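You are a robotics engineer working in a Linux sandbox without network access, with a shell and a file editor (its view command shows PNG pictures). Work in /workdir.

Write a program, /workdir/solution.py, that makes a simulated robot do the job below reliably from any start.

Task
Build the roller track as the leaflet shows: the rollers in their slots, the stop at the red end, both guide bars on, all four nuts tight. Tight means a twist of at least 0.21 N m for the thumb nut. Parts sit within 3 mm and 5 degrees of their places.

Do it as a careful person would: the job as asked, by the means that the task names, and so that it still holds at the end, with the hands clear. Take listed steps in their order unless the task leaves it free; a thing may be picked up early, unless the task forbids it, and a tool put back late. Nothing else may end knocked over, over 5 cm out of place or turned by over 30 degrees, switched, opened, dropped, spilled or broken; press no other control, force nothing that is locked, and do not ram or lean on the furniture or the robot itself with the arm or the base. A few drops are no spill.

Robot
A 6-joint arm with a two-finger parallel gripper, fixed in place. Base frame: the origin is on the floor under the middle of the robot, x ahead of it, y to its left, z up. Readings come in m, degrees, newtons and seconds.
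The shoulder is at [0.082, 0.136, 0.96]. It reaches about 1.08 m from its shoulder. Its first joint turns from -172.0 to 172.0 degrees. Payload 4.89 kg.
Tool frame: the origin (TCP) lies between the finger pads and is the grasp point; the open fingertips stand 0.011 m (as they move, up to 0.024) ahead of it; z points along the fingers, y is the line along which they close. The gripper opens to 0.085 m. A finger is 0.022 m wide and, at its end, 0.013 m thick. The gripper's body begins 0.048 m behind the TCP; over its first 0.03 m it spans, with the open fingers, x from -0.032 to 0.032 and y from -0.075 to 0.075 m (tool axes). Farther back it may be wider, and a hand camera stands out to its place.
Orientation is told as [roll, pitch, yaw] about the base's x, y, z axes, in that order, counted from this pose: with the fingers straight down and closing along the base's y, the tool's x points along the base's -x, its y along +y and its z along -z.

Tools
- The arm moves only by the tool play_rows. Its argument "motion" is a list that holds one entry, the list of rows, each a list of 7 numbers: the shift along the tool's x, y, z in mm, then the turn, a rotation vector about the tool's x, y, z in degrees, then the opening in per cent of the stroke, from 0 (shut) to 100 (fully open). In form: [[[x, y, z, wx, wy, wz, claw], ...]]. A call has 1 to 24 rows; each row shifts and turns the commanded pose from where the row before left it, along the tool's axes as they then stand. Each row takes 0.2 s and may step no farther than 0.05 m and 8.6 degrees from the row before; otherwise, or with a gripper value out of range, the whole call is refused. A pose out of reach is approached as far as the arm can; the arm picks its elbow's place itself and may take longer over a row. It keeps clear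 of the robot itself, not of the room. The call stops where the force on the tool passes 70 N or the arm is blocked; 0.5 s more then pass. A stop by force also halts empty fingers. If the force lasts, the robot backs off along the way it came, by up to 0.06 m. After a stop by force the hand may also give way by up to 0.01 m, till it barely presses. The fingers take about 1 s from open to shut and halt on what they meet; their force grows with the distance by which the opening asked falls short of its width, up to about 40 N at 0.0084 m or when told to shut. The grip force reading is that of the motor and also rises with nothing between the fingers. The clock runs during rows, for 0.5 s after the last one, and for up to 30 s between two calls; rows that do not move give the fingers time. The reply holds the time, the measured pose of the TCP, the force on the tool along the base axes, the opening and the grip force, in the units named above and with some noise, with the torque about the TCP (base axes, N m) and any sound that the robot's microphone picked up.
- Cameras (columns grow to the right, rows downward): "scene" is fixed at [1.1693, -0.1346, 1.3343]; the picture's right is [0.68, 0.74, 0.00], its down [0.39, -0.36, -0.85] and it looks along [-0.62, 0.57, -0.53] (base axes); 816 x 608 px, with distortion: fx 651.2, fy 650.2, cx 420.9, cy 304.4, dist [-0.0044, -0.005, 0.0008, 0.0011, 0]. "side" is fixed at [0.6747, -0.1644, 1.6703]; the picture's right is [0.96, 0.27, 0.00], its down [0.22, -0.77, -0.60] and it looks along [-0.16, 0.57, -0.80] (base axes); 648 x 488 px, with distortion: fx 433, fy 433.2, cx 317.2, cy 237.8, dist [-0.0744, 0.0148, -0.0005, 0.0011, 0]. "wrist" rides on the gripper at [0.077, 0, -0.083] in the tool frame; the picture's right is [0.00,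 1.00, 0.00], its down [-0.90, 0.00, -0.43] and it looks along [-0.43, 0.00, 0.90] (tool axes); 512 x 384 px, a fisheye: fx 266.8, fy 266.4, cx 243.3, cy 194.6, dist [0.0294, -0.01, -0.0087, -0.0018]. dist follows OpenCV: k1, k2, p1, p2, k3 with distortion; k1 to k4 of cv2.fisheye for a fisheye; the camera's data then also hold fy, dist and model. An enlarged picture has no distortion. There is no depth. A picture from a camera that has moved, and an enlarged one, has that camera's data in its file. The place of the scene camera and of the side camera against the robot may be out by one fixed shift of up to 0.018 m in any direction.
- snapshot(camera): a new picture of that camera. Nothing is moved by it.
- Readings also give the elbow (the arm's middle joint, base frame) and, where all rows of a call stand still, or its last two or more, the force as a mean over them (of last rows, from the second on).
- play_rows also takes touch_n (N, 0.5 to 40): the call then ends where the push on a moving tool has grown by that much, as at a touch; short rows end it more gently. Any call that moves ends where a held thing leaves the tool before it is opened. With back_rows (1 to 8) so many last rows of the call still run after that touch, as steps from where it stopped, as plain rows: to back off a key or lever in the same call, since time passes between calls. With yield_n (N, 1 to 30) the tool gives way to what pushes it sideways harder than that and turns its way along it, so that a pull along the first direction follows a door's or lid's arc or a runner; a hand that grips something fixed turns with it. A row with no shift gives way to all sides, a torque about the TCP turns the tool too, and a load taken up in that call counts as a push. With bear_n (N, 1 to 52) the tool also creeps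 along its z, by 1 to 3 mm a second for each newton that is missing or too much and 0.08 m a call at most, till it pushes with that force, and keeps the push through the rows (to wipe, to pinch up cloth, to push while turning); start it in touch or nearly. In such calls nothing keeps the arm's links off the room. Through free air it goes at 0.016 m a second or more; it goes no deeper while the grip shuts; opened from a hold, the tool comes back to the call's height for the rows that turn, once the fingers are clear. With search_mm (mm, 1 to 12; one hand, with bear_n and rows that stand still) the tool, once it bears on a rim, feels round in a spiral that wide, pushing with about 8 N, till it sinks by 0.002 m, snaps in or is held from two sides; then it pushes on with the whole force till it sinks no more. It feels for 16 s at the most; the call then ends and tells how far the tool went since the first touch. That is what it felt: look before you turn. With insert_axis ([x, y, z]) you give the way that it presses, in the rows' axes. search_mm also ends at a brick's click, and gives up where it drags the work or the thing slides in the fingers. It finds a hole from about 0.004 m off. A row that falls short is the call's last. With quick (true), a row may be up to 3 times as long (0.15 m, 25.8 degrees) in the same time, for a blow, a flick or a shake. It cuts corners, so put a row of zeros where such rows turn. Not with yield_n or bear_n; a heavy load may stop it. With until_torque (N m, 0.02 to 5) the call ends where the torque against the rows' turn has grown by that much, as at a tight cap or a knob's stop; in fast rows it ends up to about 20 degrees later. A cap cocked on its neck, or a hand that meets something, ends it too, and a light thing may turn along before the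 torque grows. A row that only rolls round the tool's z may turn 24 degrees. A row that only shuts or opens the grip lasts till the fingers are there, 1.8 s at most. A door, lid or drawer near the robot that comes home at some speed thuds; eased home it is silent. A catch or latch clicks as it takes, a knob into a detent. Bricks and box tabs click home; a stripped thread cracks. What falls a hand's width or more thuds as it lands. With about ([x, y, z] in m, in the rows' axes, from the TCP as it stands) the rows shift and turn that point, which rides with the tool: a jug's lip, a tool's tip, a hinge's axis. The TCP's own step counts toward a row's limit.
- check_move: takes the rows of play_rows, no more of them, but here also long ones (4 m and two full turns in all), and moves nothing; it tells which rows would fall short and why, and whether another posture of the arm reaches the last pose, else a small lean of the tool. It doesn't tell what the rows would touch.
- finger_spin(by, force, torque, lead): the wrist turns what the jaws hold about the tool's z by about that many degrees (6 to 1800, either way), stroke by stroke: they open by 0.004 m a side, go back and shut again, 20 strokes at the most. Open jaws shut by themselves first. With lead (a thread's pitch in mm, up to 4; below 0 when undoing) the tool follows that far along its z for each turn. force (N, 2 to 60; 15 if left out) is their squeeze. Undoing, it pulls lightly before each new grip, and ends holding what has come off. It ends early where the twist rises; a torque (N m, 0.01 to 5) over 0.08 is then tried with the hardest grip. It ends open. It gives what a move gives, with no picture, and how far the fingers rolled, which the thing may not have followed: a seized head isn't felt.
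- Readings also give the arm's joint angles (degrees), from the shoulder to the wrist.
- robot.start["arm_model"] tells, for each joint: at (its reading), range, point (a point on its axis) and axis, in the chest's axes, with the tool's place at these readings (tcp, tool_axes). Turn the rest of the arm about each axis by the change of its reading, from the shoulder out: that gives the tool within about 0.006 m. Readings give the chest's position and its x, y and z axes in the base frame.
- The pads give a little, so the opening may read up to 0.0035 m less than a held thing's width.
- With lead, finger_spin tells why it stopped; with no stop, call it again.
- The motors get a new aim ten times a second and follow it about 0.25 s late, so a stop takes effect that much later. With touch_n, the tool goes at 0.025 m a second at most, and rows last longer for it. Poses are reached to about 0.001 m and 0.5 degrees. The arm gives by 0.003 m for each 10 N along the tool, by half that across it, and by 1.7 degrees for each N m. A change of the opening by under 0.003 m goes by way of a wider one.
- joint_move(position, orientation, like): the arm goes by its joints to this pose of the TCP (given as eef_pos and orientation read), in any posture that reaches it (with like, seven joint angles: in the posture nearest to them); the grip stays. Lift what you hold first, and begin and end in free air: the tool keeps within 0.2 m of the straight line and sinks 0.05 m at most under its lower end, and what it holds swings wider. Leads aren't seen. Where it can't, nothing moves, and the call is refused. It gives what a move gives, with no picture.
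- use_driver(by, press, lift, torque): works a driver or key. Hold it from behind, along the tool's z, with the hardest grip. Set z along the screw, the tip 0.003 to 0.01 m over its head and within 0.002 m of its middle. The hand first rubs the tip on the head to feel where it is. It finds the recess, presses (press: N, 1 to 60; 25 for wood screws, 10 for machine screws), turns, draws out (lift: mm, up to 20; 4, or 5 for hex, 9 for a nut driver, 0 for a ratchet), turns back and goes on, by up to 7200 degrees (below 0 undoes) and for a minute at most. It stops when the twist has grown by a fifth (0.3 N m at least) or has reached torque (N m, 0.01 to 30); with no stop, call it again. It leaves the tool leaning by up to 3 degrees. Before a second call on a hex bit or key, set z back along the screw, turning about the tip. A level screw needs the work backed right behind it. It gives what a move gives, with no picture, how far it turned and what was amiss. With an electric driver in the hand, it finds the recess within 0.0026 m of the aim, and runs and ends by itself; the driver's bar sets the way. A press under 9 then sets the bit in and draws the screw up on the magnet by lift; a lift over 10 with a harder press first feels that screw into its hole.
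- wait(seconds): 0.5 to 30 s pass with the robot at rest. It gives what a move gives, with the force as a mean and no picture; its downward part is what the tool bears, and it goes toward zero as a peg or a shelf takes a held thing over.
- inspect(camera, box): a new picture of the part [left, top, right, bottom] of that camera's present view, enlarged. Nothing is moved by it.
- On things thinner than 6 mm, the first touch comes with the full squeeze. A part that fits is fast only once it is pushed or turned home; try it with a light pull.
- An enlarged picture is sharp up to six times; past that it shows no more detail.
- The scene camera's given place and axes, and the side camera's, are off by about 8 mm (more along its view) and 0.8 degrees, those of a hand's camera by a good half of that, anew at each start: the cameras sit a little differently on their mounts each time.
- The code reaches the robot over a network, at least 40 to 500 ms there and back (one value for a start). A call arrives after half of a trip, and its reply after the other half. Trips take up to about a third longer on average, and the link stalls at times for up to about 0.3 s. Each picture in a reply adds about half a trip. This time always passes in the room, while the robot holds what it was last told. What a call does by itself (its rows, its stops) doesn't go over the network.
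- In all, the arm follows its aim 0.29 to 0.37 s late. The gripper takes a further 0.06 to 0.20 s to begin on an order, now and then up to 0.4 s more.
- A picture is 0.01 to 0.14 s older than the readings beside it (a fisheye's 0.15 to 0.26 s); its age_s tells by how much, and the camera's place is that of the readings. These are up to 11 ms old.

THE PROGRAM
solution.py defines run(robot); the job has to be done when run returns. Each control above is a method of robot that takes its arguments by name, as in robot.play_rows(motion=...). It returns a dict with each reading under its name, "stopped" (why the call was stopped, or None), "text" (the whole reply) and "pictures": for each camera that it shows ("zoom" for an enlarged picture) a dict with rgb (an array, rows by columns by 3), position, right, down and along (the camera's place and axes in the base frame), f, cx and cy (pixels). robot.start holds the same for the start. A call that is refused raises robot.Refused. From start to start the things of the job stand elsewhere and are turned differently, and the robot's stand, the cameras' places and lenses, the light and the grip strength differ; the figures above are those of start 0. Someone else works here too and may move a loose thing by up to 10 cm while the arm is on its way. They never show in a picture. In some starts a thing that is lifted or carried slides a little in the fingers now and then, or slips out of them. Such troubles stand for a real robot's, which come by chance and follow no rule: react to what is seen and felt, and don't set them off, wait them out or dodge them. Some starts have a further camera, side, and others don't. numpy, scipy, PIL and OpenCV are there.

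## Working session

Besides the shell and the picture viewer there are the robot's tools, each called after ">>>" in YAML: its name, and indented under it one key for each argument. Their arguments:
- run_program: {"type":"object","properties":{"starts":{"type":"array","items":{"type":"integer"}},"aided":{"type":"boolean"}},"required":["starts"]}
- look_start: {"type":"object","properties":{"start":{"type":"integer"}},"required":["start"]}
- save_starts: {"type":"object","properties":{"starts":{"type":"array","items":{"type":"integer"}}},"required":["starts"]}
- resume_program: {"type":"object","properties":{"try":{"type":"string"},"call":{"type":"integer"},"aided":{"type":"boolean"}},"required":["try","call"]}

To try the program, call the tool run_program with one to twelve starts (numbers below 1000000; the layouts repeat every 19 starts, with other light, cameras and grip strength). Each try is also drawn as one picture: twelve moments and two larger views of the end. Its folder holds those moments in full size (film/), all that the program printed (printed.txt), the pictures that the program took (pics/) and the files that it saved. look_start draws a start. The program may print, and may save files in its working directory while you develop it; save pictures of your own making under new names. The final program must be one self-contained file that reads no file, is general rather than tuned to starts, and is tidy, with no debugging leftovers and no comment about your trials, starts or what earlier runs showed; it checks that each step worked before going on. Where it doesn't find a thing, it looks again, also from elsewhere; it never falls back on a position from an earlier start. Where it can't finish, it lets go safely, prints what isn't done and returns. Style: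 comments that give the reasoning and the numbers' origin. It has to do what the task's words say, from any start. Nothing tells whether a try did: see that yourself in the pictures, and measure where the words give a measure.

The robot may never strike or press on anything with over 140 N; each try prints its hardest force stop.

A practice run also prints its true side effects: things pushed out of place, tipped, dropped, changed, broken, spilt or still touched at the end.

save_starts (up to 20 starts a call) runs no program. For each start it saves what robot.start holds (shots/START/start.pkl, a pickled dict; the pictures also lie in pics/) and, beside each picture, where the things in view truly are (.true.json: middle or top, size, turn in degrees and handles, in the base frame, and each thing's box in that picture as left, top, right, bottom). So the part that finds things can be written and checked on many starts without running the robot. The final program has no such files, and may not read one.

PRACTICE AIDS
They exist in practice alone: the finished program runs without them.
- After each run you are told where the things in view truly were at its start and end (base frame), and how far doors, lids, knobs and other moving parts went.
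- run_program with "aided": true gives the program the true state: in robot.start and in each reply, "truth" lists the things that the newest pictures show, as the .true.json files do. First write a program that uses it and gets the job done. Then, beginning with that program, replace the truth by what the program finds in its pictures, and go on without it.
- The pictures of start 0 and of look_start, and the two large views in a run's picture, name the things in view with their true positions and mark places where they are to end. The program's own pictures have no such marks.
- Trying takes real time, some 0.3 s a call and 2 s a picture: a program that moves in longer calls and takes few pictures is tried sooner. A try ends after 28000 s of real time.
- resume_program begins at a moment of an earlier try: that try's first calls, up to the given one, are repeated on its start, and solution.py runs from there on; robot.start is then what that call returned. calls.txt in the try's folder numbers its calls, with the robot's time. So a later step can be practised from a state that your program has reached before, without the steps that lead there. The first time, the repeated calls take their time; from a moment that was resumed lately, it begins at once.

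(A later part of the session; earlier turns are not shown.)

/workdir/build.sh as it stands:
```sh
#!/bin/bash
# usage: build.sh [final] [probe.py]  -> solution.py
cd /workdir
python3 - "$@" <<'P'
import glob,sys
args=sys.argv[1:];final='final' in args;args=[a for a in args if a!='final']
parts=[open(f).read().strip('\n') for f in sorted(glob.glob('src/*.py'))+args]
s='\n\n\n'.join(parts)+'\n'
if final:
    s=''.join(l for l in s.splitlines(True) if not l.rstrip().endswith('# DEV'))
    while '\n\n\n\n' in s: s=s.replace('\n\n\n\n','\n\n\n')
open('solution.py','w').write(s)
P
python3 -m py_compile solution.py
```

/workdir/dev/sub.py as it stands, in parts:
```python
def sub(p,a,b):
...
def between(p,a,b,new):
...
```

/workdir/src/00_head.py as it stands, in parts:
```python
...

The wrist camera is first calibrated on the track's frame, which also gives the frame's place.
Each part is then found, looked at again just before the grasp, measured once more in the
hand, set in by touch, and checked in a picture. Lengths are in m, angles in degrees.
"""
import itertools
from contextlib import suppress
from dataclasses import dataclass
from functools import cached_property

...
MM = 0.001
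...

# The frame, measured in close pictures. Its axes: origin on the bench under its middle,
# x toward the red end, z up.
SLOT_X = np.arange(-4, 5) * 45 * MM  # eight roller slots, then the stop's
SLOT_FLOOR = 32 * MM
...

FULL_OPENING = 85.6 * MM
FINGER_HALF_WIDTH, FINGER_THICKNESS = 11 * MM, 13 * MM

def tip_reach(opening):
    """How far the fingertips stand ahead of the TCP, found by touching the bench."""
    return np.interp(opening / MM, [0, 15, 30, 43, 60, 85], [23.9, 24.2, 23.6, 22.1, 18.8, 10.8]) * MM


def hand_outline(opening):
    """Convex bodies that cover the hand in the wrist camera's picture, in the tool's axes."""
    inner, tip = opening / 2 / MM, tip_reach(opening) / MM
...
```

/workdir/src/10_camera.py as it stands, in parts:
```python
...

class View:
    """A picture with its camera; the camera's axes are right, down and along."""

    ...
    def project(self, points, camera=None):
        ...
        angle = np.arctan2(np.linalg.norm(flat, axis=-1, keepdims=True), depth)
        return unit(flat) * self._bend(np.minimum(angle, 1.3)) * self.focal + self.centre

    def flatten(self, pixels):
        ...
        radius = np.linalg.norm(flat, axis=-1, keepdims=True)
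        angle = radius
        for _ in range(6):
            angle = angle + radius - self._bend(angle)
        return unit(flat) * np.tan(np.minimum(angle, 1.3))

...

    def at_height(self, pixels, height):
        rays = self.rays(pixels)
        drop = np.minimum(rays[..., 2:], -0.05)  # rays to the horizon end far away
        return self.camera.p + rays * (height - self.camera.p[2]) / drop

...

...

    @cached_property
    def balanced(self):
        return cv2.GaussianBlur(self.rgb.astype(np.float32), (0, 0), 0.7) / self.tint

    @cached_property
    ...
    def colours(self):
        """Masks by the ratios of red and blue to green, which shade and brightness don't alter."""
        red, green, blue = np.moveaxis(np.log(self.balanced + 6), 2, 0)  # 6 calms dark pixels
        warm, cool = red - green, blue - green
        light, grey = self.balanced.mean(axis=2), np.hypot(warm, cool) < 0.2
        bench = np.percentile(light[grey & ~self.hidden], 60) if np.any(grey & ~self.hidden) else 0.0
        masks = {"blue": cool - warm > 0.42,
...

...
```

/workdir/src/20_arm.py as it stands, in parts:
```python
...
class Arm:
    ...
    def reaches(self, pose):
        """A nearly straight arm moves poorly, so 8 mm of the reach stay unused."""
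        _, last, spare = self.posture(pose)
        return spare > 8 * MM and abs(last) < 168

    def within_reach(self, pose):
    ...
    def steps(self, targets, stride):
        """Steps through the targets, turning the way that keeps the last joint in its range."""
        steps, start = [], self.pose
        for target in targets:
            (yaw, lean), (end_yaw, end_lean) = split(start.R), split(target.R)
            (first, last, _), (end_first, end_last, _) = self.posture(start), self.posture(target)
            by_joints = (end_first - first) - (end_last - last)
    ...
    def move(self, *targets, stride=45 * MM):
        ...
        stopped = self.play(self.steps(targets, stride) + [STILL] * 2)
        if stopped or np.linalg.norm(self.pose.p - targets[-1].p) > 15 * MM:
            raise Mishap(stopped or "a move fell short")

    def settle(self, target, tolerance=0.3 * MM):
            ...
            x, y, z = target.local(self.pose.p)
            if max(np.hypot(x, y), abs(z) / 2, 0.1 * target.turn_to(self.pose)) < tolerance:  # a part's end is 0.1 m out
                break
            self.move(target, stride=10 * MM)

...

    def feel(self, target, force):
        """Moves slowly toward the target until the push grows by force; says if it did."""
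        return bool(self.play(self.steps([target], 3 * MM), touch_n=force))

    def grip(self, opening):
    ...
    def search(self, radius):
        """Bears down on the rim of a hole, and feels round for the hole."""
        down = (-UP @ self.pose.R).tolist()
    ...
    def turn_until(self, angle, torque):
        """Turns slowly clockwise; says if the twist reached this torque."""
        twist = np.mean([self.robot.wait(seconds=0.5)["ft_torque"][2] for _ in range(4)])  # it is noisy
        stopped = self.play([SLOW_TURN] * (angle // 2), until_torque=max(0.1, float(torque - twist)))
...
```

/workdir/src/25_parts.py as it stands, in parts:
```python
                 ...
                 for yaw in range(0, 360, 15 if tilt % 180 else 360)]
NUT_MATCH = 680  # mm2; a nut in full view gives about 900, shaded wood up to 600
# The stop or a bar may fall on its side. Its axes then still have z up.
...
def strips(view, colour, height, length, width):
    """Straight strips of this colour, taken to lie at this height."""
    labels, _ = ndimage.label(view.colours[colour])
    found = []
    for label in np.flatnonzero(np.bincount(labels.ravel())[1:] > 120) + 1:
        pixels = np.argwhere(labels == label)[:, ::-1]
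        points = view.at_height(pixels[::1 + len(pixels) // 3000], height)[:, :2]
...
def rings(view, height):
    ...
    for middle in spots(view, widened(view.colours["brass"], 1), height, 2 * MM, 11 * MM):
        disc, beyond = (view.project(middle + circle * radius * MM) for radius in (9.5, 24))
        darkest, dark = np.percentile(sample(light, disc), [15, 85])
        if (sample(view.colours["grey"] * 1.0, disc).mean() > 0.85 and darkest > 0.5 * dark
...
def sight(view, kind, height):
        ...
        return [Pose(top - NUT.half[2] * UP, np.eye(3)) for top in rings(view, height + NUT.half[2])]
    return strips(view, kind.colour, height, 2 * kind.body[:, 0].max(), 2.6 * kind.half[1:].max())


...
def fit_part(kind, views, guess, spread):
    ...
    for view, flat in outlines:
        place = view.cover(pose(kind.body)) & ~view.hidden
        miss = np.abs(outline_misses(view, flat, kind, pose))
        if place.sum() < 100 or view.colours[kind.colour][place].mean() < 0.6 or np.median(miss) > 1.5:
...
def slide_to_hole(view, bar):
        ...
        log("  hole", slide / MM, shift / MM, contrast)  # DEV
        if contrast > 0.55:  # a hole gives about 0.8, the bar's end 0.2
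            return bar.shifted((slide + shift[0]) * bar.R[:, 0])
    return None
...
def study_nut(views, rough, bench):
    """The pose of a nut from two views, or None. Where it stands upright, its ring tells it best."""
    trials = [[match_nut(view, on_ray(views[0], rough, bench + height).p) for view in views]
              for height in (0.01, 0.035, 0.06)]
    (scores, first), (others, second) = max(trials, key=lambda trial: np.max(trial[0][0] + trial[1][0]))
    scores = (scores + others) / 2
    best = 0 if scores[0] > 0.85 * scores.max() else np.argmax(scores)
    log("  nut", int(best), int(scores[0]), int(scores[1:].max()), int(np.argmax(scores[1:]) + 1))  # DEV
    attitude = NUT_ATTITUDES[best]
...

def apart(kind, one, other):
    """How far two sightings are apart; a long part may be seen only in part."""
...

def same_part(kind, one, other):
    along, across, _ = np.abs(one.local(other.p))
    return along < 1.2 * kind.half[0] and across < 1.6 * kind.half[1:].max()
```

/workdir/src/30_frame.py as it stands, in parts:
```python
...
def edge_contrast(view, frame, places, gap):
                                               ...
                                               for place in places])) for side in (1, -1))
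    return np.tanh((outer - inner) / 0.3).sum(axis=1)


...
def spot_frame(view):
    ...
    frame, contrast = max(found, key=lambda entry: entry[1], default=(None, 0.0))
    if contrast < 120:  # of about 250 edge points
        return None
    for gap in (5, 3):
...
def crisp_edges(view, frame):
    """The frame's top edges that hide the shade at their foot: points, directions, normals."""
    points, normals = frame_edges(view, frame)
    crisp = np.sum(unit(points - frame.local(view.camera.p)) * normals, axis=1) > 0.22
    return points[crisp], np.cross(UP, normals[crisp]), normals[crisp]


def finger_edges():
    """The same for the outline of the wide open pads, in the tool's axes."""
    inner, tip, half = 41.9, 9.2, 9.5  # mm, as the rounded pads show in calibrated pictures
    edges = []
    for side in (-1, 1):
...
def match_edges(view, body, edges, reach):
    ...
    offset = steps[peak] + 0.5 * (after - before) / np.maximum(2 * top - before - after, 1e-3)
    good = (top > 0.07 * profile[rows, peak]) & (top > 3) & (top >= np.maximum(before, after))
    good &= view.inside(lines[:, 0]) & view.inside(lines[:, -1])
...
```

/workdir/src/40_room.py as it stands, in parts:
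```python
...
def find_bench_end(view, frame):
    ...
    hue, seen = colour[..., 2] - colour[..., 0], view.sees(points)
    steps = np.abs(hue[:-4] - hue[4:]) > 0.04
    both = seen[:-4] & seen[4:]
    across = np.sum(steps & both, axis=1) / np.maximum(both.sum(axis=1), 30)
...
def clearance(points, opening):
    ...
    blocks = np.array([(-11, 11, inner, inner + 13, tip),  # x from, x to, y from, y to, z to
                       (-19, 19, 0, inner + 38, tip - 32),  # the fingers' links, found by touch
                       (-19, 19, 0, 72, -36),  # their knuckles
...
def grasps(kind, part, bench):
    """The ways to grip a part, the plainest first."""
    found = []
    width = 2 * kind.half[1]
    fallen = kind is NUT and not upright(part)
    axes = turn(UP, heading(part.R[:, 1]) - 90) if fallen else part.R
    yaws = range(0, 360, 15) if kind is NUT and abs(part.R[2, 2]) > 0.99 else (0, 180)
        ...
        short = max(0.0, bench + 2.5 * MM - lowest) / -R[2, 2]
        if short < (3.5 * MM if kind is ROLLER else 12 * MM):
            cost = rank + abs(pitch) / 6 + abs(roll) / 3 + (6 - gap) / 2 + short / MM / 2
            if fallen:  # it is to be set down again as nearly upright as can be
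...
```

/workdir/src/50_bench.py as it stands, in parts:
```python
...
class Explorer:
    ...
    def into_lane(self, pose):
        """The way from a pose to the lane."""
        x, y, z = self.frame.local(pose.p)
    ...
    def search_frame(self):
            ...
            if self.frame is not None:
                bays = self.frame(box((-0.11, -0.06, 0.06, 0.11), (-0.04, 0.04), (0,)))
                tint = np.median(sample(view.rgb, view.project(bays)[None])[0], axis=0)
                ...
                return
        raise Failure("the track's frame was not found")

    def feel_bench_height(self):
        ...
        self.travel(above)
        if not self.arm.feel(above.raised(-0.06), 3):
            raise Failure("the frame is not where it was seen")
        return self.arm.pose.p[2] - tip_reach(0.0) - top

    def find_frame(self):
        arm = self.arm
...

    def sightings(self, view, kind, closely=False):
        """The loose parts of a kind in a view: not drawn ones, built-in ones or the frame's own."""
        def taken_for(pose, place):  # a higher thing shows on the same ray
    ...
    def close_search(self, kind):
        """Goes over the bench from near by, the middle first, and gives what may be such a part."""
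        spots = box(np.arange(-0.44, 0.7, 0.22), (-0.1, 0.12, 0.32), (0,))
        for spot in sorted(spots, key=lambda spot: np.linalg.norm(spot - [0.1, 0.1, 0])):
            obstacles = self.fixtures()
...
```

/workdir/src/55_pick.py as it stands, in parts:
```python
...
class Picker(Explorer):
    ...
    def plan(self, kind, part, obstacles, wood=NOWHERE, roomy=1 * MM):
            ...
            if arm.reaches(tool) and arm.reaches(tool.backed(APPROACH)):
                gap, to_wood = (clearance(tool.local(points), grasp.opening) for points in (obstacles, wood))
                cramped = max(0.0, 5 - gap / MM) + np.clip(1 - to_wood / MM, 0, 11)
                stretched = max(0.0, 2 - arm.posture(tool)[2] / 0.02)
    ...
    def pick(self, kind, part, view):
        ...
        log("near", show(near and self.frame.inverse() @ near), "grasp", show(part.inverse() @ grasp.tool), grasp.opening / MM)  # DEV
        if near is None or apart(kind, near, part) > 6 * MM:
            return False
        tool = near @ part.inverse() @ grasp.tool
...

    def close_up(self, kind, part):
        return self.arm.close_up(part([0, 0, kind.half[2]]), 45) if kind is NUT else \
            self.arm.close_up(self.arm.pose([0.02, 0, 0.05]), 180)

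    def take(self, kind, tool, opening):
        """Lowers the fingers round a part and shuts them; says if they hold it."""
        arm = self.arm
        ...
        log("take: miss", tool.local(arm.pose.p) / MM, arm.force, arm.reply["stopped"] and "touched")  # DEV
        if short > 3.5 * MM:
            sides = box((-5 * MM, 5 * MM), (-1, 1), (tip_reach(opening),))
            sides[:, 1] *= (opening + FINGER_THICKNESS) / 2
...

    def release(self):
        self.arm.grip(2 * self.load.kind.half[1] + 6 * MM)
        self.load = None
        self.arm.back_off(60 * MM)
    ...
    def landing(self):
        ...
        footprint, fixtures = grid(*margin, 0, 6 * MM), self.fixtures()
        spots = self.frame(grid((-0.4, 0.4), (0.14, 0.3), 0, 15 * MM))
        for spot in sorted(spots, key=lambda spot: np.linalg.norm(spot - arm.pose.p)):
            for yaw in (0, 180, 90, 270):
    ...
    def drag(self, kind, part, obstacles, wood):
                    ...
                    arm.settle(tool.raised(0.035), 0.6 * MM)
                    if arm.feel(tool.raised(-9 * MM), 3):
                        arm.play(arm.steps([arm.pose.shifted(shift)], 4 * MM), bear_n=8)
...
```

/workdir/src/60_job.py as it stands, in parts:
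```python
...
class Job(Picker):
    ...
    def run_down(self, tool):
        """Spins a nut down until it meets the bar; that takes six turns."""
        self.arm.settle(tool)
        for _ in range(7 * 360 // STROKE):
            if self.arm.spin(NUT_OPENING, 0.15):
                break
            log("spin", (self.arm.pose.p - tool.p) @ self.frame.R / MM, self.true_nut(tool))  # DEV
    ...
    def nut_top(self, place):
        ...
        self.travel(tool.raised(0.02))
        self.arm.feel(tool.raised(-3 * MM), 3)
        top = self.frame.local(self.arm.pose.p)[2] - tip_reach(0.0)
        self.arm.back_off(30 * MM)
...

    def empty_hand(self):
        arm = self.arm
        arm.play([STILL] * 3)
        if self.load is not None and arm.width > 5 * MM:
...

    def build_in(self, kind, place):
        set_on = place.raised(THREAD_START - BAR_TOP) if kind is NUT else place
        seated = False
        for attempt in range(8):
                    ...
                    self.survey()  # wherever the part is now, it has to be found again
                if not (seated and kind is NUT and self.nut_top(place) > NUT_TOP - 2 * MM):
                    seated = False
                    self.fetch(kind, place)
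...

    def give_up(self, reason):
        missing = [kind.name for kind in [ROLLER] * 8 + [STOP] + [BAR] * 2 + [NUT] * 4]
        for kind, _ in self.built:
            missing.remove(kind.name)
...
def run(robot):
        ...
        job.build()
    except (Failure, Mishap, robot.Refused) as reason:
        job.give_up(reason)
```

```bash
cd /workdir && cp -r src dev/src_047 && python3 - <<'P'
import sys
sys.path.insert(0,'dev')
from sub import *

# ---- behaviour
sub('20_arm.py','''    def feel(self, target, force):
        """Moves slowly toward the target until the push grows by force; says if it did."""
        return bool(self.play(self.steps([target], 3 * MM), touch_n=force))
''','''    def feel(self, target, force, stride=3 * MM):
        """Moves slowly toward the target until the push grows by force; says if it did."""
        return bool(self.play(self.steps([target], stride), touch_n=force))

    def probe(self, target):
        """Feels with the shut fingertips. No pad cushions that touch, so it goes half as fast."""
        return self.feel(target, 3, 1.5 * MM)
''')
sub('50_bench.py','''        if not self.arm.feel(above.raised(-0.06), 3):
            raise Failure("the frame is not where it was seen")
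''','''        if not self.arm.probe(above.raised(-0.06)):
            raise Mishap("the frame is not where it was seen")
''')
between('50_bench.py','    def find_frame(self):','    def sightings(self','''    def measure_frame(self):
        """Calibrates the wrist camera on the frame; gives the share of its edges that agree."""
        arm, across, views = self.arm, heading(self.frame.R[:, 1]), []
        for x, height, yaw, lean in CALIBRATION_VIEWS:
            arm.move(arm.vantage(self.frame([x, 0, 0]), height, across + yaw, 0, lean))
            self.robot.wait(seconds=0.5)  # the last joint creeps after a turn
            views.append(arm.close_up(arm.pose([0, 0, 0.5]), 170))  # nearly all of the picture
        bench = self.feel_bench_height()
        self.frame, arm.mount, agreement = calibrate(views, self.frame, bench)
        log("frame", show(self.frame), "mount", show(arm.mount), agreement)  # DEV
        import pickle  # DEV
        pickle.dump((self.frame.p, self.frame.R, arm.mount.p, arm.mount.R, arm.tint, arm.lens.p, arm.lens.R), open("state.pkl", "wb"))  # DEV
        return agreement

    def find_frame(self):
        """Parts and shade hide some of the frame's edges, but a wrong fit meets next to none."""
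        for enough in (0.45, 0.4, 0.3):
            self.arm.mount = ORIGIN
            self.arm.grip(FULL_OPENING)
            with suppress(Mishap):
                self.search_frame()
                if self.measure_frame() > enough:
                    return
        raise Failure("the track's frame could not be found and measured")

''')
sub('50_bench.py','''        raise Failure("the track's frame was not found")''','''        raise Mishap("the frame does not show")''')
sub('60_job.py','''        self.arm.feel(tool.raised(-3 * MM), 3)
        top =''','''        self.arm.probe(tool.raised(-3 * MM))
        top =''')
sub('55_pick.py','''if arm.feel(tool.raised(-9 * MM), 3):''','''if arm.probe(tool.raised(-9 * MM)):''')
P
cat dev/sub.py; sed -n '/def feel_bench_height/,/def sightings/p' src/50_bench.py; grep -n "def find_frame\|def sightings" src/50_bench.py
```

```text
def sub(p,a,b):
    p='/workdir/src/'+p
    s=open(p).read();assert s.count(a)==1,(p,a,s.count(a));open(p,'w').write(s.replace(a,b))
def between(p,a,b,new):
    p='/workdir/src/'+p
    s=open(p).read();assert s.count(a)==1,(p,a,s.count(a));i=s.index(a);j=s.index(b,i) if b else len(s);open(p,'w').write(s[:i]+new+s[j:])
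    def feel_bench_height(self):
        """Touches the red cross piece, which the frame holds at a known height."""
        x, _, top = CROSS_PIECES[-1]
        self.arm.grip(0.0)
        above = Pose(self.frame([x, 0, top + 0.05]), tool_axes(heading(self.frame.R[:, 1])))
        self.travel(above)
        if not self.arm.probe(above.raised(-0.06)):
            raise Mishap("the frame is not where it was seen")
        return self.arm.pose.p[2] - tip_reach(0.0) - top

    def measure_frame(self):
        """Calibrates the wrist camera on the frame; gives the share of its edges that agree."""
        arm, across, views = self.arm, heading(self.frame.R[:, 1]), []
        for x, height, yaw, lean in CALIBRATION_VIEWS:
            arm.move(arm.vantage(self.frame([x, 0, 0]), height, across + yaw, 0, lean))
            self.robot.wait(seconds=0.5)  # the last joint creeps after a turn
            views.append(arm.close_up(arm.pose([0, 0, 0.5]), 170))  # nearly all of the picture
        bench = self.feel_bench_height()
        self.frame, arm.mount, agreement = calibrate(views, self.frame, bench)
        log("frame", show(self.frame), "mount", show(arm.mount), agreement)  # DEV
        import pickle  # DEV
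        pickle.dump((self.frame.p, self.frame.R, arm.mount.p, arm.mount.R, arm.tint, arm.lens.p, arm.lens.R), open("state.pkl", "wb"))  # DEV
        return agreement

    def find_frame(self):
        """Parts and shade hide some of the frame's edges, but a wrong fit meets next to none."""
        for enough in (0.45, 0.4, 0.3):
            self.arm.mount = ORIGIN
            self.arm.grip(FULL_OPENING)
            with suppress(Mishap):
                self.search_frame()
                if self.measure_frame() > enough:
                    return
        raise Failure("the track's frame could not be found and measured")

    def sightings(self, view, kind, closely=False):
124:    def find_frame(self):
135:    def sightings(self, view, kind, closely=False):
```

```bash
cd /workdir && python3 - <<'P'
import sys
sys.path.insert(0,'dev')
from sub import *

sub('50_bench.py','''        if not self.arm.probe(above.raised(-0.06)):
            raise Mishap("the frame is not where it was seen")
        return self.arm.pose.p[2] - tip_reach(0.0) - top
''','''        if not self.arm.probe(above.raised(-0.06)):
            raise Mishap("the frame is not where it was seen")
        bench = self.arm.pose.p[2] - tip_reach(0.0) - top
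        self.arm.back_off(30 * MM)
        return bench
''')

# ---- head
f='00_head.py'
sub(f,'''The wrist camera is first calibrated on the track's frame, which also gives the frame's place.
Each part is then found, looked at again just before the grasp, measured once more in the
hand, set in by touch, and checked in a picture. Lengths are in m, angles in degrees.
"""''','''The wrist camera is first calibrated on the track's frame, which also gives the frame's place.
Each part is then found, looked at again just before the grasp, measured once more in the
hand, set in by touch, and checked in a picture. A part that slips is sought anew, and stood
upright if it has fallen over. The nuts are spun down and then turned slowly against the twist.

Lengths are in m and angles in degrees. The sizes of the frame and the parts are measured in
close pictures; those of the hand and the arm's limits are from the robot's description.
"""''')
sub(f,'''# The frame, measured in close pictures. Its axes: origin on the bench under its middle,
# x toward the red end, z up.
''','''# The frame's axes: origin on the bench under its middle, x toward the red end, z up.
''')
sub(f,'''FULL_OPENING = 85.6 * MM
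''','''FULL_OPENING = 85.6 * MM  # what 100 % of the stroke stands for
''')
sub(f,'''"""How far the fingertips stand ahead of the TCP, found by touching the bench."""''',
      '''"""How far the fingertips, which swing on links, stand ahead of the TCP; gauged on the bench."""''')
sub(f,'''"""Convex bodies that cover the hand in the wrist camera's picture, in the tool's axes."""''',
      '''"""Convex bodies, traced round the hand as the wrist camera shows it, in the tool's axes."""''')

# ---- camera
f='10_camera.py'
sub(f,'''class View:
    """A picture''','''LENS_RIM = 1.3  # radians; the fisheye's model holds up to here, which is beyond its picture


class View:
    """A picture''')
sub(f,'self._bend(np.minimum(angle, 1.3))','self._bend(np.minimum(angle, LENS_RIM))')
sub(f,'np.tan(np.minimum(angle, 1.3))','np.tan(np.minimum(angle, LENS_RIM))')
sub(f,'''        angle = radius
        for _ in range(6):
''','''        angle = radius
        for _ in range(6):  # the bend is slight, so this undoes it quickly
''')
sub(f,'''        """Masks by the ratios of red and blue to green, which shade and brightness don't alter."""
''','''        """Masks by the ratios of red and blue to green, which shade and brightness don't alter.

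        Each limit lies about midway between a material's colour and the next one on the bench.
        """
''')
sub(f,'''    def at_height(self, pixels, height):
''','''    def at_height(self, pixels, height):
        """Where the pixels' rays meet a level plane."""
''')
sub(f,'''    @cached_property
    def balanced(self):
''','''    @cached_property
    def balanced(self):
        """The picture without its grain and its colour cast."""
''')

# ---- arm
f='20_arm.py'
sub(f,'''        """A nearly straight arm moves poorly, so 8 mm of the reach stay unused."""
        _, last, spare = self.posture(pose)
        return spare > 8 * MM and abs(last) < 168
''','''        """A nearly straight arm moves poorly, so 8 mm of the reach stay unused."""
        _, last, spare = self.posture(pose)
        return spare > 8 * MM and abs(last) < 168  # the last joint stops at 175
''')
sub(f,'''        """Steps through the targets, turning the way that keeps the last joint in its range."""
''','''        """Steps through the targets, turning the way that keeps the last joint in its range.

        A row may shift by 50 mm and turn by 8.6 degrees, and the steps stay under that.
        """
''')
sub(f,'''        if stopped or np.linalg.norm(self.pose.p - targets[-1].p) > 15 * MM:
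''','''        if stopped or np.linalg.norm(self.pose.p - targets[-1].p) > 15 * MM:  # far more than it lags
''')
sub(f,'''            if max(np.hypot(x, y), abs(z) / 2, 0.1 * target.turn_to(self.pose)) < tolerance:  # a part's end is 0.1 m out
                break
''','''            at_end = 0.1 * target.turn_to(self.pose)  # a held part's end is about 0.1 m out
            if max(np.hypot(x, y), abs(z) / 2, at_end) < tolerance:
                break
''')
sub(f,'''        """Bears down on the rim of a hole, and feels round for the hole."""''','''        """Bears down lightly on the rim of a hole, and feels round for the hole."""''')
sub(f,'''        """Turns slowly clockwise; says if the twist reached this torque."""
''','''        """Turns slowly clockwise; says if the twist, with what is there already, reached this torque."""
''')

# ---- parts
f='25_parts.py'
sub(f,'''NUT_MATCH = 680  # mm2; a nut in full view gives about 900, shaded wood up to 600''',
      '''NUT_MATCH = 680  # mm2: three quarters of what a nut in full view covers, brass counting double''')
sub(f,'''    """Straight strips of this colour, taken to lie at this height."""''',
      '''    """Straight strips of this colour, taken to lie at this height; over half of one may be hidden."""''')
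sub(f,'''    for label in np.flatnonzero(np.bincount(labels.ravel())[1:] > 120) + 1:
''','''    for label in np.flatnonzero(np.bincount(labels.ravel())[1:] > 120) + 1:  # fewer pixels are specks
''')
sub(f,'''        disc, beyond = (view.project(middle + circle * radius * MM) for radius in (9.5, 24))
''','''        # One circle runs midway between the ring and the knob's rim, the other well outside.
        disc, beyond = (view.project(middle + circle * radius * MM) for radius in (9.5, 24))
''')
sub(f,'''    return strips(view, kind.colour, height, 2 * kind.body[:, 0].max(), 2.6 * kind.half[1:].max())
''','''    width = 2.6 * kind.half[1:].max()  # seen aslant, a side shows as well as the top
    return strips(view, kind.colour, height, 2 * kind.body[:, 0].max(), width)
''')
sub(f,'''        place = view.cover(pose(kind.body)) & ~view.hidden
''','''        place = view.cover(pose(kind.body)) & ~view.hidden  # a true fit is mostly filled with its colour
''')
sub(f,'''        if contrast > 0.55:  # a hole gives about 0.8, the bar's end 0.2
''','''        if contrast > 0.55:  # a straight edge, like the bar's end, gives half at most
''')
sub(f,'''    best = 0 if scores[0] > 0.85 * scores.max() else np.argmax(scores)
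''','''    best = 0 if scores[0] > 0.85 * scores.max() else np.argmax(scores)  # upright is the likeliest
''')
sub(f,'''              for height in (0.01, 0.035, 0.06)]
''','''              for height in (0.01, 0.035, 0.06)]  # on the bench, a holder or the rollers
''')
sub(f,'''def apart(kind, one, other):''','''def apart(kind, one, other):''')
sub(f,'''def same_part(kind, one, other):
''','''def same_part(kind, one, other):
    """Two parts cannot overlap, so sightings that do are of one."""
''')

# ---- frame
f='30_frame.py'
sub(f,'''    return np.tanh((outer - inner) / 0.3).sum(axis=1)
''','''    return np.tanh((outer - inner) / 0.3).sum(axis=1)  # a third lighter counts nearly in full
''')
sub(f,'''    if contrast < 120:  # of about 250 edge points
''','''    if contrast < 120:  # half of its edge points
''')
sub(f,'''    """The frame's top edges that hide the shade at their foot: points, directions, normals."""
''','''    """The frame's top edges that hide the shade at their foot: points, directions, normals.

    That takes a look across them from 13 degrees or more.
    """
''')
sub(f,'''    inner, tip, half = 41.9, 9.2, 9.5  # mm, as the rounded pads show in calibrated pictures
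''','''    inner, tip, half = 41.9, 9.2, 9.5  # mm; the pads' edges are rounded, so they show smaller
''')
sub(f,'''    good = (top > 0.07 * profile[rows, peak])''','''    # A step must stand out from the grain, and from shade, which comes on slowly.
    good = (top > 0.07 * profile[rows, peak])''')

# ---- room
f='40_room.py'
sub(f,'''    steps = np.abs(hue[:-4] - hue[4:]) > 0.04
''','''    steps = np.abs(hue[:-4] - hue[4:]) > 0.04  # the wall is a little bluer
''')
sub(f,"# the fingers' links, found by touch","# the fingers' links")
sub(f,'''    """The ways to grip a part, the plainest first."""
''','''    """The ways to grip a part, the plainest first.

    Leaning, gripping off the middle, a narrow gap and a shallow hold each add to a way's cost.
    """
''')
sub(f,'''        if short < (3.5 * MM if kind is ROLLER else 12 * MM):
''','''        if short < (3.5 * MM if kind is ROLLER else 12 * MM):  # a roller is held below its widest
''')

# ---- bench
f='50_bench.py'
sub(f,'''                bays = self.frame(''','''                # The bench shows bare between the cross pieces, and gives the colour cast.
                bays = self.frame(''')
sub(f,'''        """The way from a pose to the lane."""''','''        """The way from a pose to the lane; a nut is carried along the back of the frame."""''')
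sub(f,'''        """The loose parts of a kind in a view: not drawn ones, built-in ones or the frame's own."""''',
      '''        """The loose parts of a kind in a view: not the leaflet's, built-in ones or the frame's own."""''')
sub(f,'''        spots = box(np.arange(-0.44, 0.7, 0.22), (-0.1, 0.12, 0.32), (0,))
''','''        spots = box(np.arange(-0.44, 0.7, 0.22), (-0.1, 0.12, 0.32), (0,))  # the pictures overlap
''')

# ---- pick
f='55_pick.py'
sub(f,'''                gap, to_wood = (clearance(tool.local(points), grasp.opening) for points in (obstacles, wood))
''','''                gap = clearance(tool.local(obstacles), grasp.opening)
                to_wood = clearance(tool.local(wood), grasp.opening)
''')
sub(f,'''        if near is None or apart(kind, near, part) > 6 * MM:
''','''        if near is None or apart(kind, near, part) > 6 * MM:  # more, and the plan no longer holds
''')
sub(f,'''        if short > 3.5 * MM:
            sides''','''        if short > 3.5 * MM:  # a fingertip stands on something: the next grasp keeps clear of it
            sides''')
sub(f,'''    def close_up(self, kind, part):
        return self.arm.close_up(part([0, 0, kind.half[2]]), 45) if kind is NUT else \\
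            self.arm.close_up(self.arm.pose([0.02, 0, 0.05]), 180)
''','''    def close_up(self, kind, part):
        """An enlargement of a nut's top, or a wide one that shows as much as can be of a long part."""
        if kind is NUT:
            return self.arm.close_up(part([0, 0, kind.half[2]]), 45)
        return self.arm.close_up(self.arm.pose([0.02, 0, 0.05]), 180)
''')
sub(f,'''    def release(self):
''','''    def release(self):
        """Opens by only 3 mm a side, since the next part is near, and draws back."""
''')
sub(f,'''        spots = self.frame(grid((-0.4, 0.4), (0.14, 0.3), 0, 15 * MM))
''','''        spots = self.frame(grid((-0.4, 0.4), (0.14, 0.3), 0, 15 * MM))  # behind the frame, far from the edge
''')

# ---- job
f='60_job.py'
sub(f,'''        """Spins a nut down until it meets the bar; that takes six turns."""''',
      '''        """Spins a nut down until it meets the bar: 6 mm of an M6 thread are six turns."""''')
sub(f,'''            if self.arm.spin(NUT_OPENING, 0.15):
''','''            if self.arm.spin(NUT_OPENING, 0.15):  # just above the reading's noise
''')
sub(f,'''    def empty_hand(self):
''','''    def empty_hand(self):
        """Sets down whatever is still held, and lifts the hand clear."""
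''')
sub(f,'''    def build_in(self, kind, place):
''','''    def build_in(self, kind, place):
        """Fetches a part, sets it in and checks it; after a mishap it begins again."""
''')
sub(f,'''                if not (seated and kind is NUT and self.nut_top(place) > NUT_TOP - 2 * MM):
''','''                # A nut that is still on its stud only needs turning on.
                if not (seated and kind is NUT and self.nut_top(place) > NUT_TOP - 2 * MM):
''')
sub(f,'''    def give_up(self, reason):
''','''    def give_up(self, reason):
        """Tells what is not done, and lets go safely."""
''')
P
./build.sh final && awk 'length>106{print FILENAME": "FNR": "length}' solution.py; python3 dev/unused.py; wc -l solution.py; grep -n -i "start\b\|trial\|run[s ]\|tried\|tries" solution.py | grep "#\|\"\"\"" 
```

```text
solution.py: 1540: 109
unused globals ['run']
unused attrs []
undefined set()
1864 solution.py
33:THREAD_START = 67 * MM  # a nut's foot drops this low on its stud before the thread takes it
319:        self.rim = View(robot.start["pictures"]["wrist"])  # the lens, for aiming enlargements
573:        # One circle runs midway between the ring and the knob's rim, the other well outside.
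1051:    return xs[2 + np.argmax(across)]  # only the bench's end runs right across
1664:# Where a part is aimed in successive tries (mm along and across it, degrees): slots and holes take
```

```bash
cd /workdir && python3 - <<'P'
import sys
sys.path.insert(0,'dev')
from sub import *
sub('55_pick.py','''        spots = self.frame(grid((-0.4, 0.4), (0.14, 0.3), 0, 15 * MM))  # behind the frame, far from the edge
''','''        spots = self.frame(grid((-0.4, 0.4), (0.14, 0.3), 0, 15 * MM))  # far from the bench's edge
''')
sub('25_parts.py','''    trials = [[match_nut(view, on_ray(views[0], rough, bench + height).p) for view in views]
              for height in (0.01, 0.035, 0.06)]  # on the bench, a holder or the rollers
    (scores, first), (others, second) = max(trials, key=lambda trial: np.max(trial[0][0] + trial[1][0]))
''','''    pairs = [[match_nut(view, on_ray(views[0], rough, bench + height).p) for view in views]
             for height in (0.01, 0.035, 0.06)]  # on the bench, a holder or the rollers
    (scores, first), (others, second) = max(pairs, key=lambda pair: np.max(pair[0][0] + pair[1][0]))
''')
sub('60_job.py','''# Where a part is aimed in successive tries (mm along and across it, degrees): slots and holes take
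# it from 2 mm off, so these reach twice as far.''','''# Where a part is aimed in turn until it goes in (mm along and across it, degrees): slots and holes
# take it from 2 mm off, so these reach twice as far.''')
sub('60_job.py','''    except (Failure, Mishap, robot.Refused) as reason:
        job.give_up(reason)''','''    except Exception as reason:  # whatever went wrong, the hand must not be left holding a part
        import traceback  # DEV
        log(traceback.format_exc())  # DEV
        job.give_up(reason)''')
P
./build.sh final && grep -c DEV solution.py; wc -l solution.py; ./build.sh && wc -l solution.py; cat dev/lg.sh
```

```text
0
1864 solution.py
1913 solution.py
#!/bin/bash
# digest of the logs: only what is unusual
for d in "$@"; do python3 - $d <<'P'
import sys,re
L=open(sys.argv[1]+'/log.txt').read().split('\n');n=1;out=[];past=[];ff=0
def nums(s): return [float(x) for x in re.findall(r'-?\d+\.?\d*(?:e[-+]\d+)?',s)]
lift=None;trials=0
for l in L:
    w=l.split(' ')[0];v=nums(l);add=lambda t=l:out.append(f'#{n} '+t)
    if w=='BUILT': n+=1
    elif w=='START': y0=v[1] if v else None;turns=[]
    elif w=='turn': turns.append('%d'%v[1]);ff=v[2]
    elif w=='nut':
        past.append('%.1f/%s/%s'%(v[0],'+'.join(turns),'%d'%((y0-v[2])%360) if y0 is not None and len(v)>2 else '?'))
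    elif w=='sits':
        if 'None' in l or abs(v[2])>3.8 or abs(v[4])>2.2 or abs(v[0])>3.5: add()
    elif w=='shows':
        if 'None' in l or ('nut' not in l and v[-1]<.88) or ('nut' in l and max(map(abs,v[:2]))>2): add()
    elif w=='lifted': lift=v
    elif w=='in':
        if 'None' in l or abs(v[0]-lift[0])>2 or abs(v[2]-lift[2])>2.8 or abs(v[4]-lift[4])>2.5: add(l+' was '+str(lift[:5]))
    elif w in('seat','search'):
        if abs(v[2])>2 or w=='search': add(w+' '+str(v[:3]))
    elif w=='take:':
        if 'touched' in l: add('take '+str(v[:3]))
    elif l.startswith('  trial'): trials+=1
    elif w in('locate','near'):
        if 'None' in l or 'False' in l or (trials>1 and w=='locate' and 0): add(l+f' t{trials}')
        trials=0
    elif w=='frame': out.append('agree %.2f'%v[-1])
    elif w=='survey': add(l[:20])
    elif w in('drag','empty'): add(l[:50])
    elif w.isupper(): add()
print('==',sys.argv[1],'built',n-1,'top/turns/past',*past,'grip',ff)
print(' | '.join(re.sub(r' +',' ',o).replace(',','')[:150] for o in out[:50]))
P
done
```

>>> run_program:
  starts: [200,201,202,203,204,205,206,207,208,209,210,211]
  aided: false

```text
start 200: the simulator could not run this start; take another

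start 201: the simulator could not run this start; take another

start 202: the simulator could not run this start; take another

start 203: the simulator could not run this start; take another

start 204: the simulator could not run this start; take another

start 205: the simulator could not run this start; take another

start 206: the simulator could not run this start; take another

start 207: the simulator could not run this start; take another

start 208: the simulator could not run this start; take another

start 209: the simulator could not run this start; take another

start 210: the simulator could not run this start; take another

start 211: the simulator could not run this start; take another
```

```bash
cd /workdir; ls -lt runs | head -8; df -h /workdir /tmp | cat; free -m; du -sh runs; ps aux --sort=-%mem | head -5 | cut -c1-200; python3 -c "import solution; print('imports ok')"
```

```text
total 576
drwxr-xr-x 4 agent agent 4096 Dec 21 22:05 048_start206
drwxr-xr-x 4 agent agent 4096 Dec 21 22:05 048_start207
drwxr-xr-x 4 agent agent 4096 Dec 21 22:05 048_start202
drwxr-xr-x 4 agent agent 4096 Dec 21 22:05 048_start204
drwxr-xr-x 4 agent agent 4096 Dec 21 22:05 048_start211
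drwxr-xr-x 4 agent agent 4096 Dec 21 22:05 048_start209
drwxr-xr-x 4 agent agent 4096 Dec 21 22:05 048_start208
Filesystem      Size  Used Avail Use% Mounted on
/dev/vda        252G  3.2G   78G   4% /
/dev/vda        252G  3.2G   78G   4% /
               total        used        free      shared  buff/cache   available
Mem:            3987         364        3475          13         383        3622
Swap:              0           0           0
1.7G	runs
USER       PID %CPU %MEM    VSZ   RSS TTY      STAT START   TIME COMMAND
root         1  0.7  0.3  69060 14608 ?        S<Ll 16:36   2:22 /process_api --firecracker-init --addr 0.0.0.0:2024 --max-ws-buffer-size 32768 --block-local-connections --log-vsock-port 5002 --contro
agent      756  0.0  0.1   6024  4988 ?        Ss   16:37   0:00 bash /dev/fd/3
agent     5534  0.0  0.1   7112  4228 ?        R    22:06   0:00 ps aux --sort=-%mem
imports ok
```

>>> look_start:
  start: 212

```text
time_s: 0.0
eef_pos: [0.41, 0.4164, 1.0941]
orientation: [0.0, 0.0, 0.0]
contact_force: [-0.6, 0.8, -0.2]
ft_torque: [0.02, -0.03, 0.03]
grip_width: 0.0852
finger_force: 0.0
joint angles: [35.7, 5.1, 0.0, 91.8, 96.9, 90.0, 35.7]
elbow: [0.0851, 0.0287, 1.3843]
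chest position: [0.0001, 0.0, 0.9602]
chest axes: [[1.0, 0.0002, 0.0], [-0.0002, 1.0, 0.0], [0.0, 0.0, 1.0]]
pictures: runs/049_start212/pics/000_scene.png, runs/049_start212/pics/000_wrist.png, runs/049_start212/pics/000_side.png
```

```bash
cd /workdir && ls -laR runs/048_start200 runs/048_start211 | head -50; for f in runs/048_start200/*.txt; do echo "== $f"; tail -5 $f | cut -c1-250; done
```

```text
runs/048_start200:
total 124
drwxr-xr-x   4 agent agent  4096 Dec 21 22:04 .
drwxr-xr-x 147 agent agent  4096 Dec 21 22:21 ..
drwxr-xr-x   2 agent agent  4096 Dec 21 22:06 .link
-rw-r--r--   1 agent agent   398 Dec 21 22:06 log.txt
drwxr-xr-x   2 agent agent  4096 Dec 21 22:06 pics
-rw-r--r--   1 agent agent     0 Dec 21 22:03 printed.txt
-rw-r--r--   1 agent agent 99251 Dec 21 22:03 solution.py
-rw-r--r--   1 agent agent   649 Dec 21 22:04 state.pkl

runs/048_start200/.link:
total 524
drwxr-xr-x 2 agent agent 4096 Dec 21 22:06 .
drwxr-xr-x 4 agent agent 4096 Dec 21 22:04 ..
-rw-r--r-- 1 agent agent 1598 Jan  1  1970 answer0
-rw-r--r-- 1 agent agent 1015 Jan  1  1970 answer1
-rw-r--r-- 1 agent agent  893 Jan  1  1970 answer10
-rw-r--r-- 1 agent agent  166 Jan  1  1970 answer11
-rw-r--r-- 1 agent agent 1013 Jan  1  1970 answer12
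-rw-r--r-- 1 agent agent  891 Jan  1  1970 answer13
-rw-r--r-- 1 agent agent  166 Jan  1  1970 answer14
-rw-r--r-- 1 agent agent 1021 Jan  1  1970 answer15
-rw-r--r-- 1 agent agent  893 Jan  1  1970 answer16
-rw-r--r-- 1 agent agent  166 Jan  1  1970 answer17
-rw-r--r-- 1 agent agent 1015 Jan  1  1970 answer18
-rw-r--r-- 1 agent agent  899 Jan  1  1970 answer19
-rw-r--r-- 1 agent agent 1003 Jan  1  1970 answer2
-rw-r--r-- 1 agent agent  166 Jan  1  1970 answer20
-rw-r--r-- 1 agent agent 1033 Jan  1  1970 answer21
-rw-r--r-- 1 agent agent  885 Jan  1  1970 answer22
-rw-r--r-- 1 agent agent  166 Jan  1  1970 answer23
-rw-r--r-- 1 agent agent 1015 Jan  1  1970 answer24
-rw-r--r-- 1 agent agent  889 Jan  1  1970 answer25
-rw-r--r-- 1 agent agent  166 Jan  1  1970 answer26
-rw-r--r-- 1 agent agent 1027 Jan  1  1970 answer27
-rw-r--r-- 1 agent agent  895 Jan  1  1970 answer28
-rw-r--r-- 1 agent agent  166 Jan  1  1970 answer29
-rw-r--r-- 1 agent agent   88 Jan  1  1970 answer3
-rw-r--r-- 1 agent agent 1013 Jan  1  1970 answer30
-rw-r--r-- 1 agent agent  889 Jan  1  1970 answer31
-rw-r--r-- 1 agent agent  166 Jan  1  1970 answer32
-rw-r--r-- 1 agent agent 1015 Jan  1  1970 answer33
-rw-r--r-- 1 agent agent 1005 Jan  1  1970 answer34
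-rw-r--r-- 1 agent agent 1398 Jan  1  1970 answer35
-rw-r--r-- 1 agent agent 1007 Jan  1  1970 answer36
-rw-r--r-- 1 agent agent 1015 Jan  1  1970 answer37
-rw-r--r-- 1 agent agent 1009 Jan  1  1970 answer38
-rw-r--r-- 1 agent agent   88 Jan  1  1970 answer39
-rw-r--r-- 1 agent agent 1005 Jan  1  1970 answer4
== runs/048_start200/log.txt
survey [8, 2, 2, 6] end -0.54 [-52.7 370.5 133.5] [64.0 0.0 3.8]
  trial True 0.01 0.18
locate roller True [-265.3 -8.4 20.0] [0.0 0.0 84.3] [-266.0 -13.8 25.6] [0.0 0.2 84.7]
near [-266.1 -13.5 25.7] [0.0 0.1 84.7] grasp [0.0 0.0 15.8] [180.0 0.0 180.0] 37.0
take: miss [-0.43  0.26 -0.83] [-0.1  0.   0.4] None
== runs/048_start200/printed.txt
```

```bash
cd /workdir; for i in 200 201 202 203 204 205 206 207 208 209 210 211; do echo "$i pics $(ls runs/048_start$i/pics | wc -l) log $(cat runs/048_start$i/log.txt 2>/dev/null| wc -l) last $(stat -c %y runs/048_start$i/pics | cut -c12-19)"; done; free -m
```

```text
200 pics 46 log 6 last 22:06:06
201 pics 46 log 5 last 22:06:21
202 pics 32 log 1 last 22:06:20
203 pics 46 log 6 last 22:05:53
204 pics 36 log 1 last 22:06:18
205 pics 46 log 6 last 22:06:16
206 pics 30 log 1 last 22:06:21
207 pics 32 log 1 last 22:06:19
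208 pics 18 log 0 last 22:06:12
209 pics 18 log 0 last 22:06:11
210 pics 22 log 0 last 22:06:17
211 pics 18 log 0 last 22:06:22
               total        used        free      shared  buff/cache   available
Mem:            3987         278        3797          13          71        3708
Swap:              0           0           0
```

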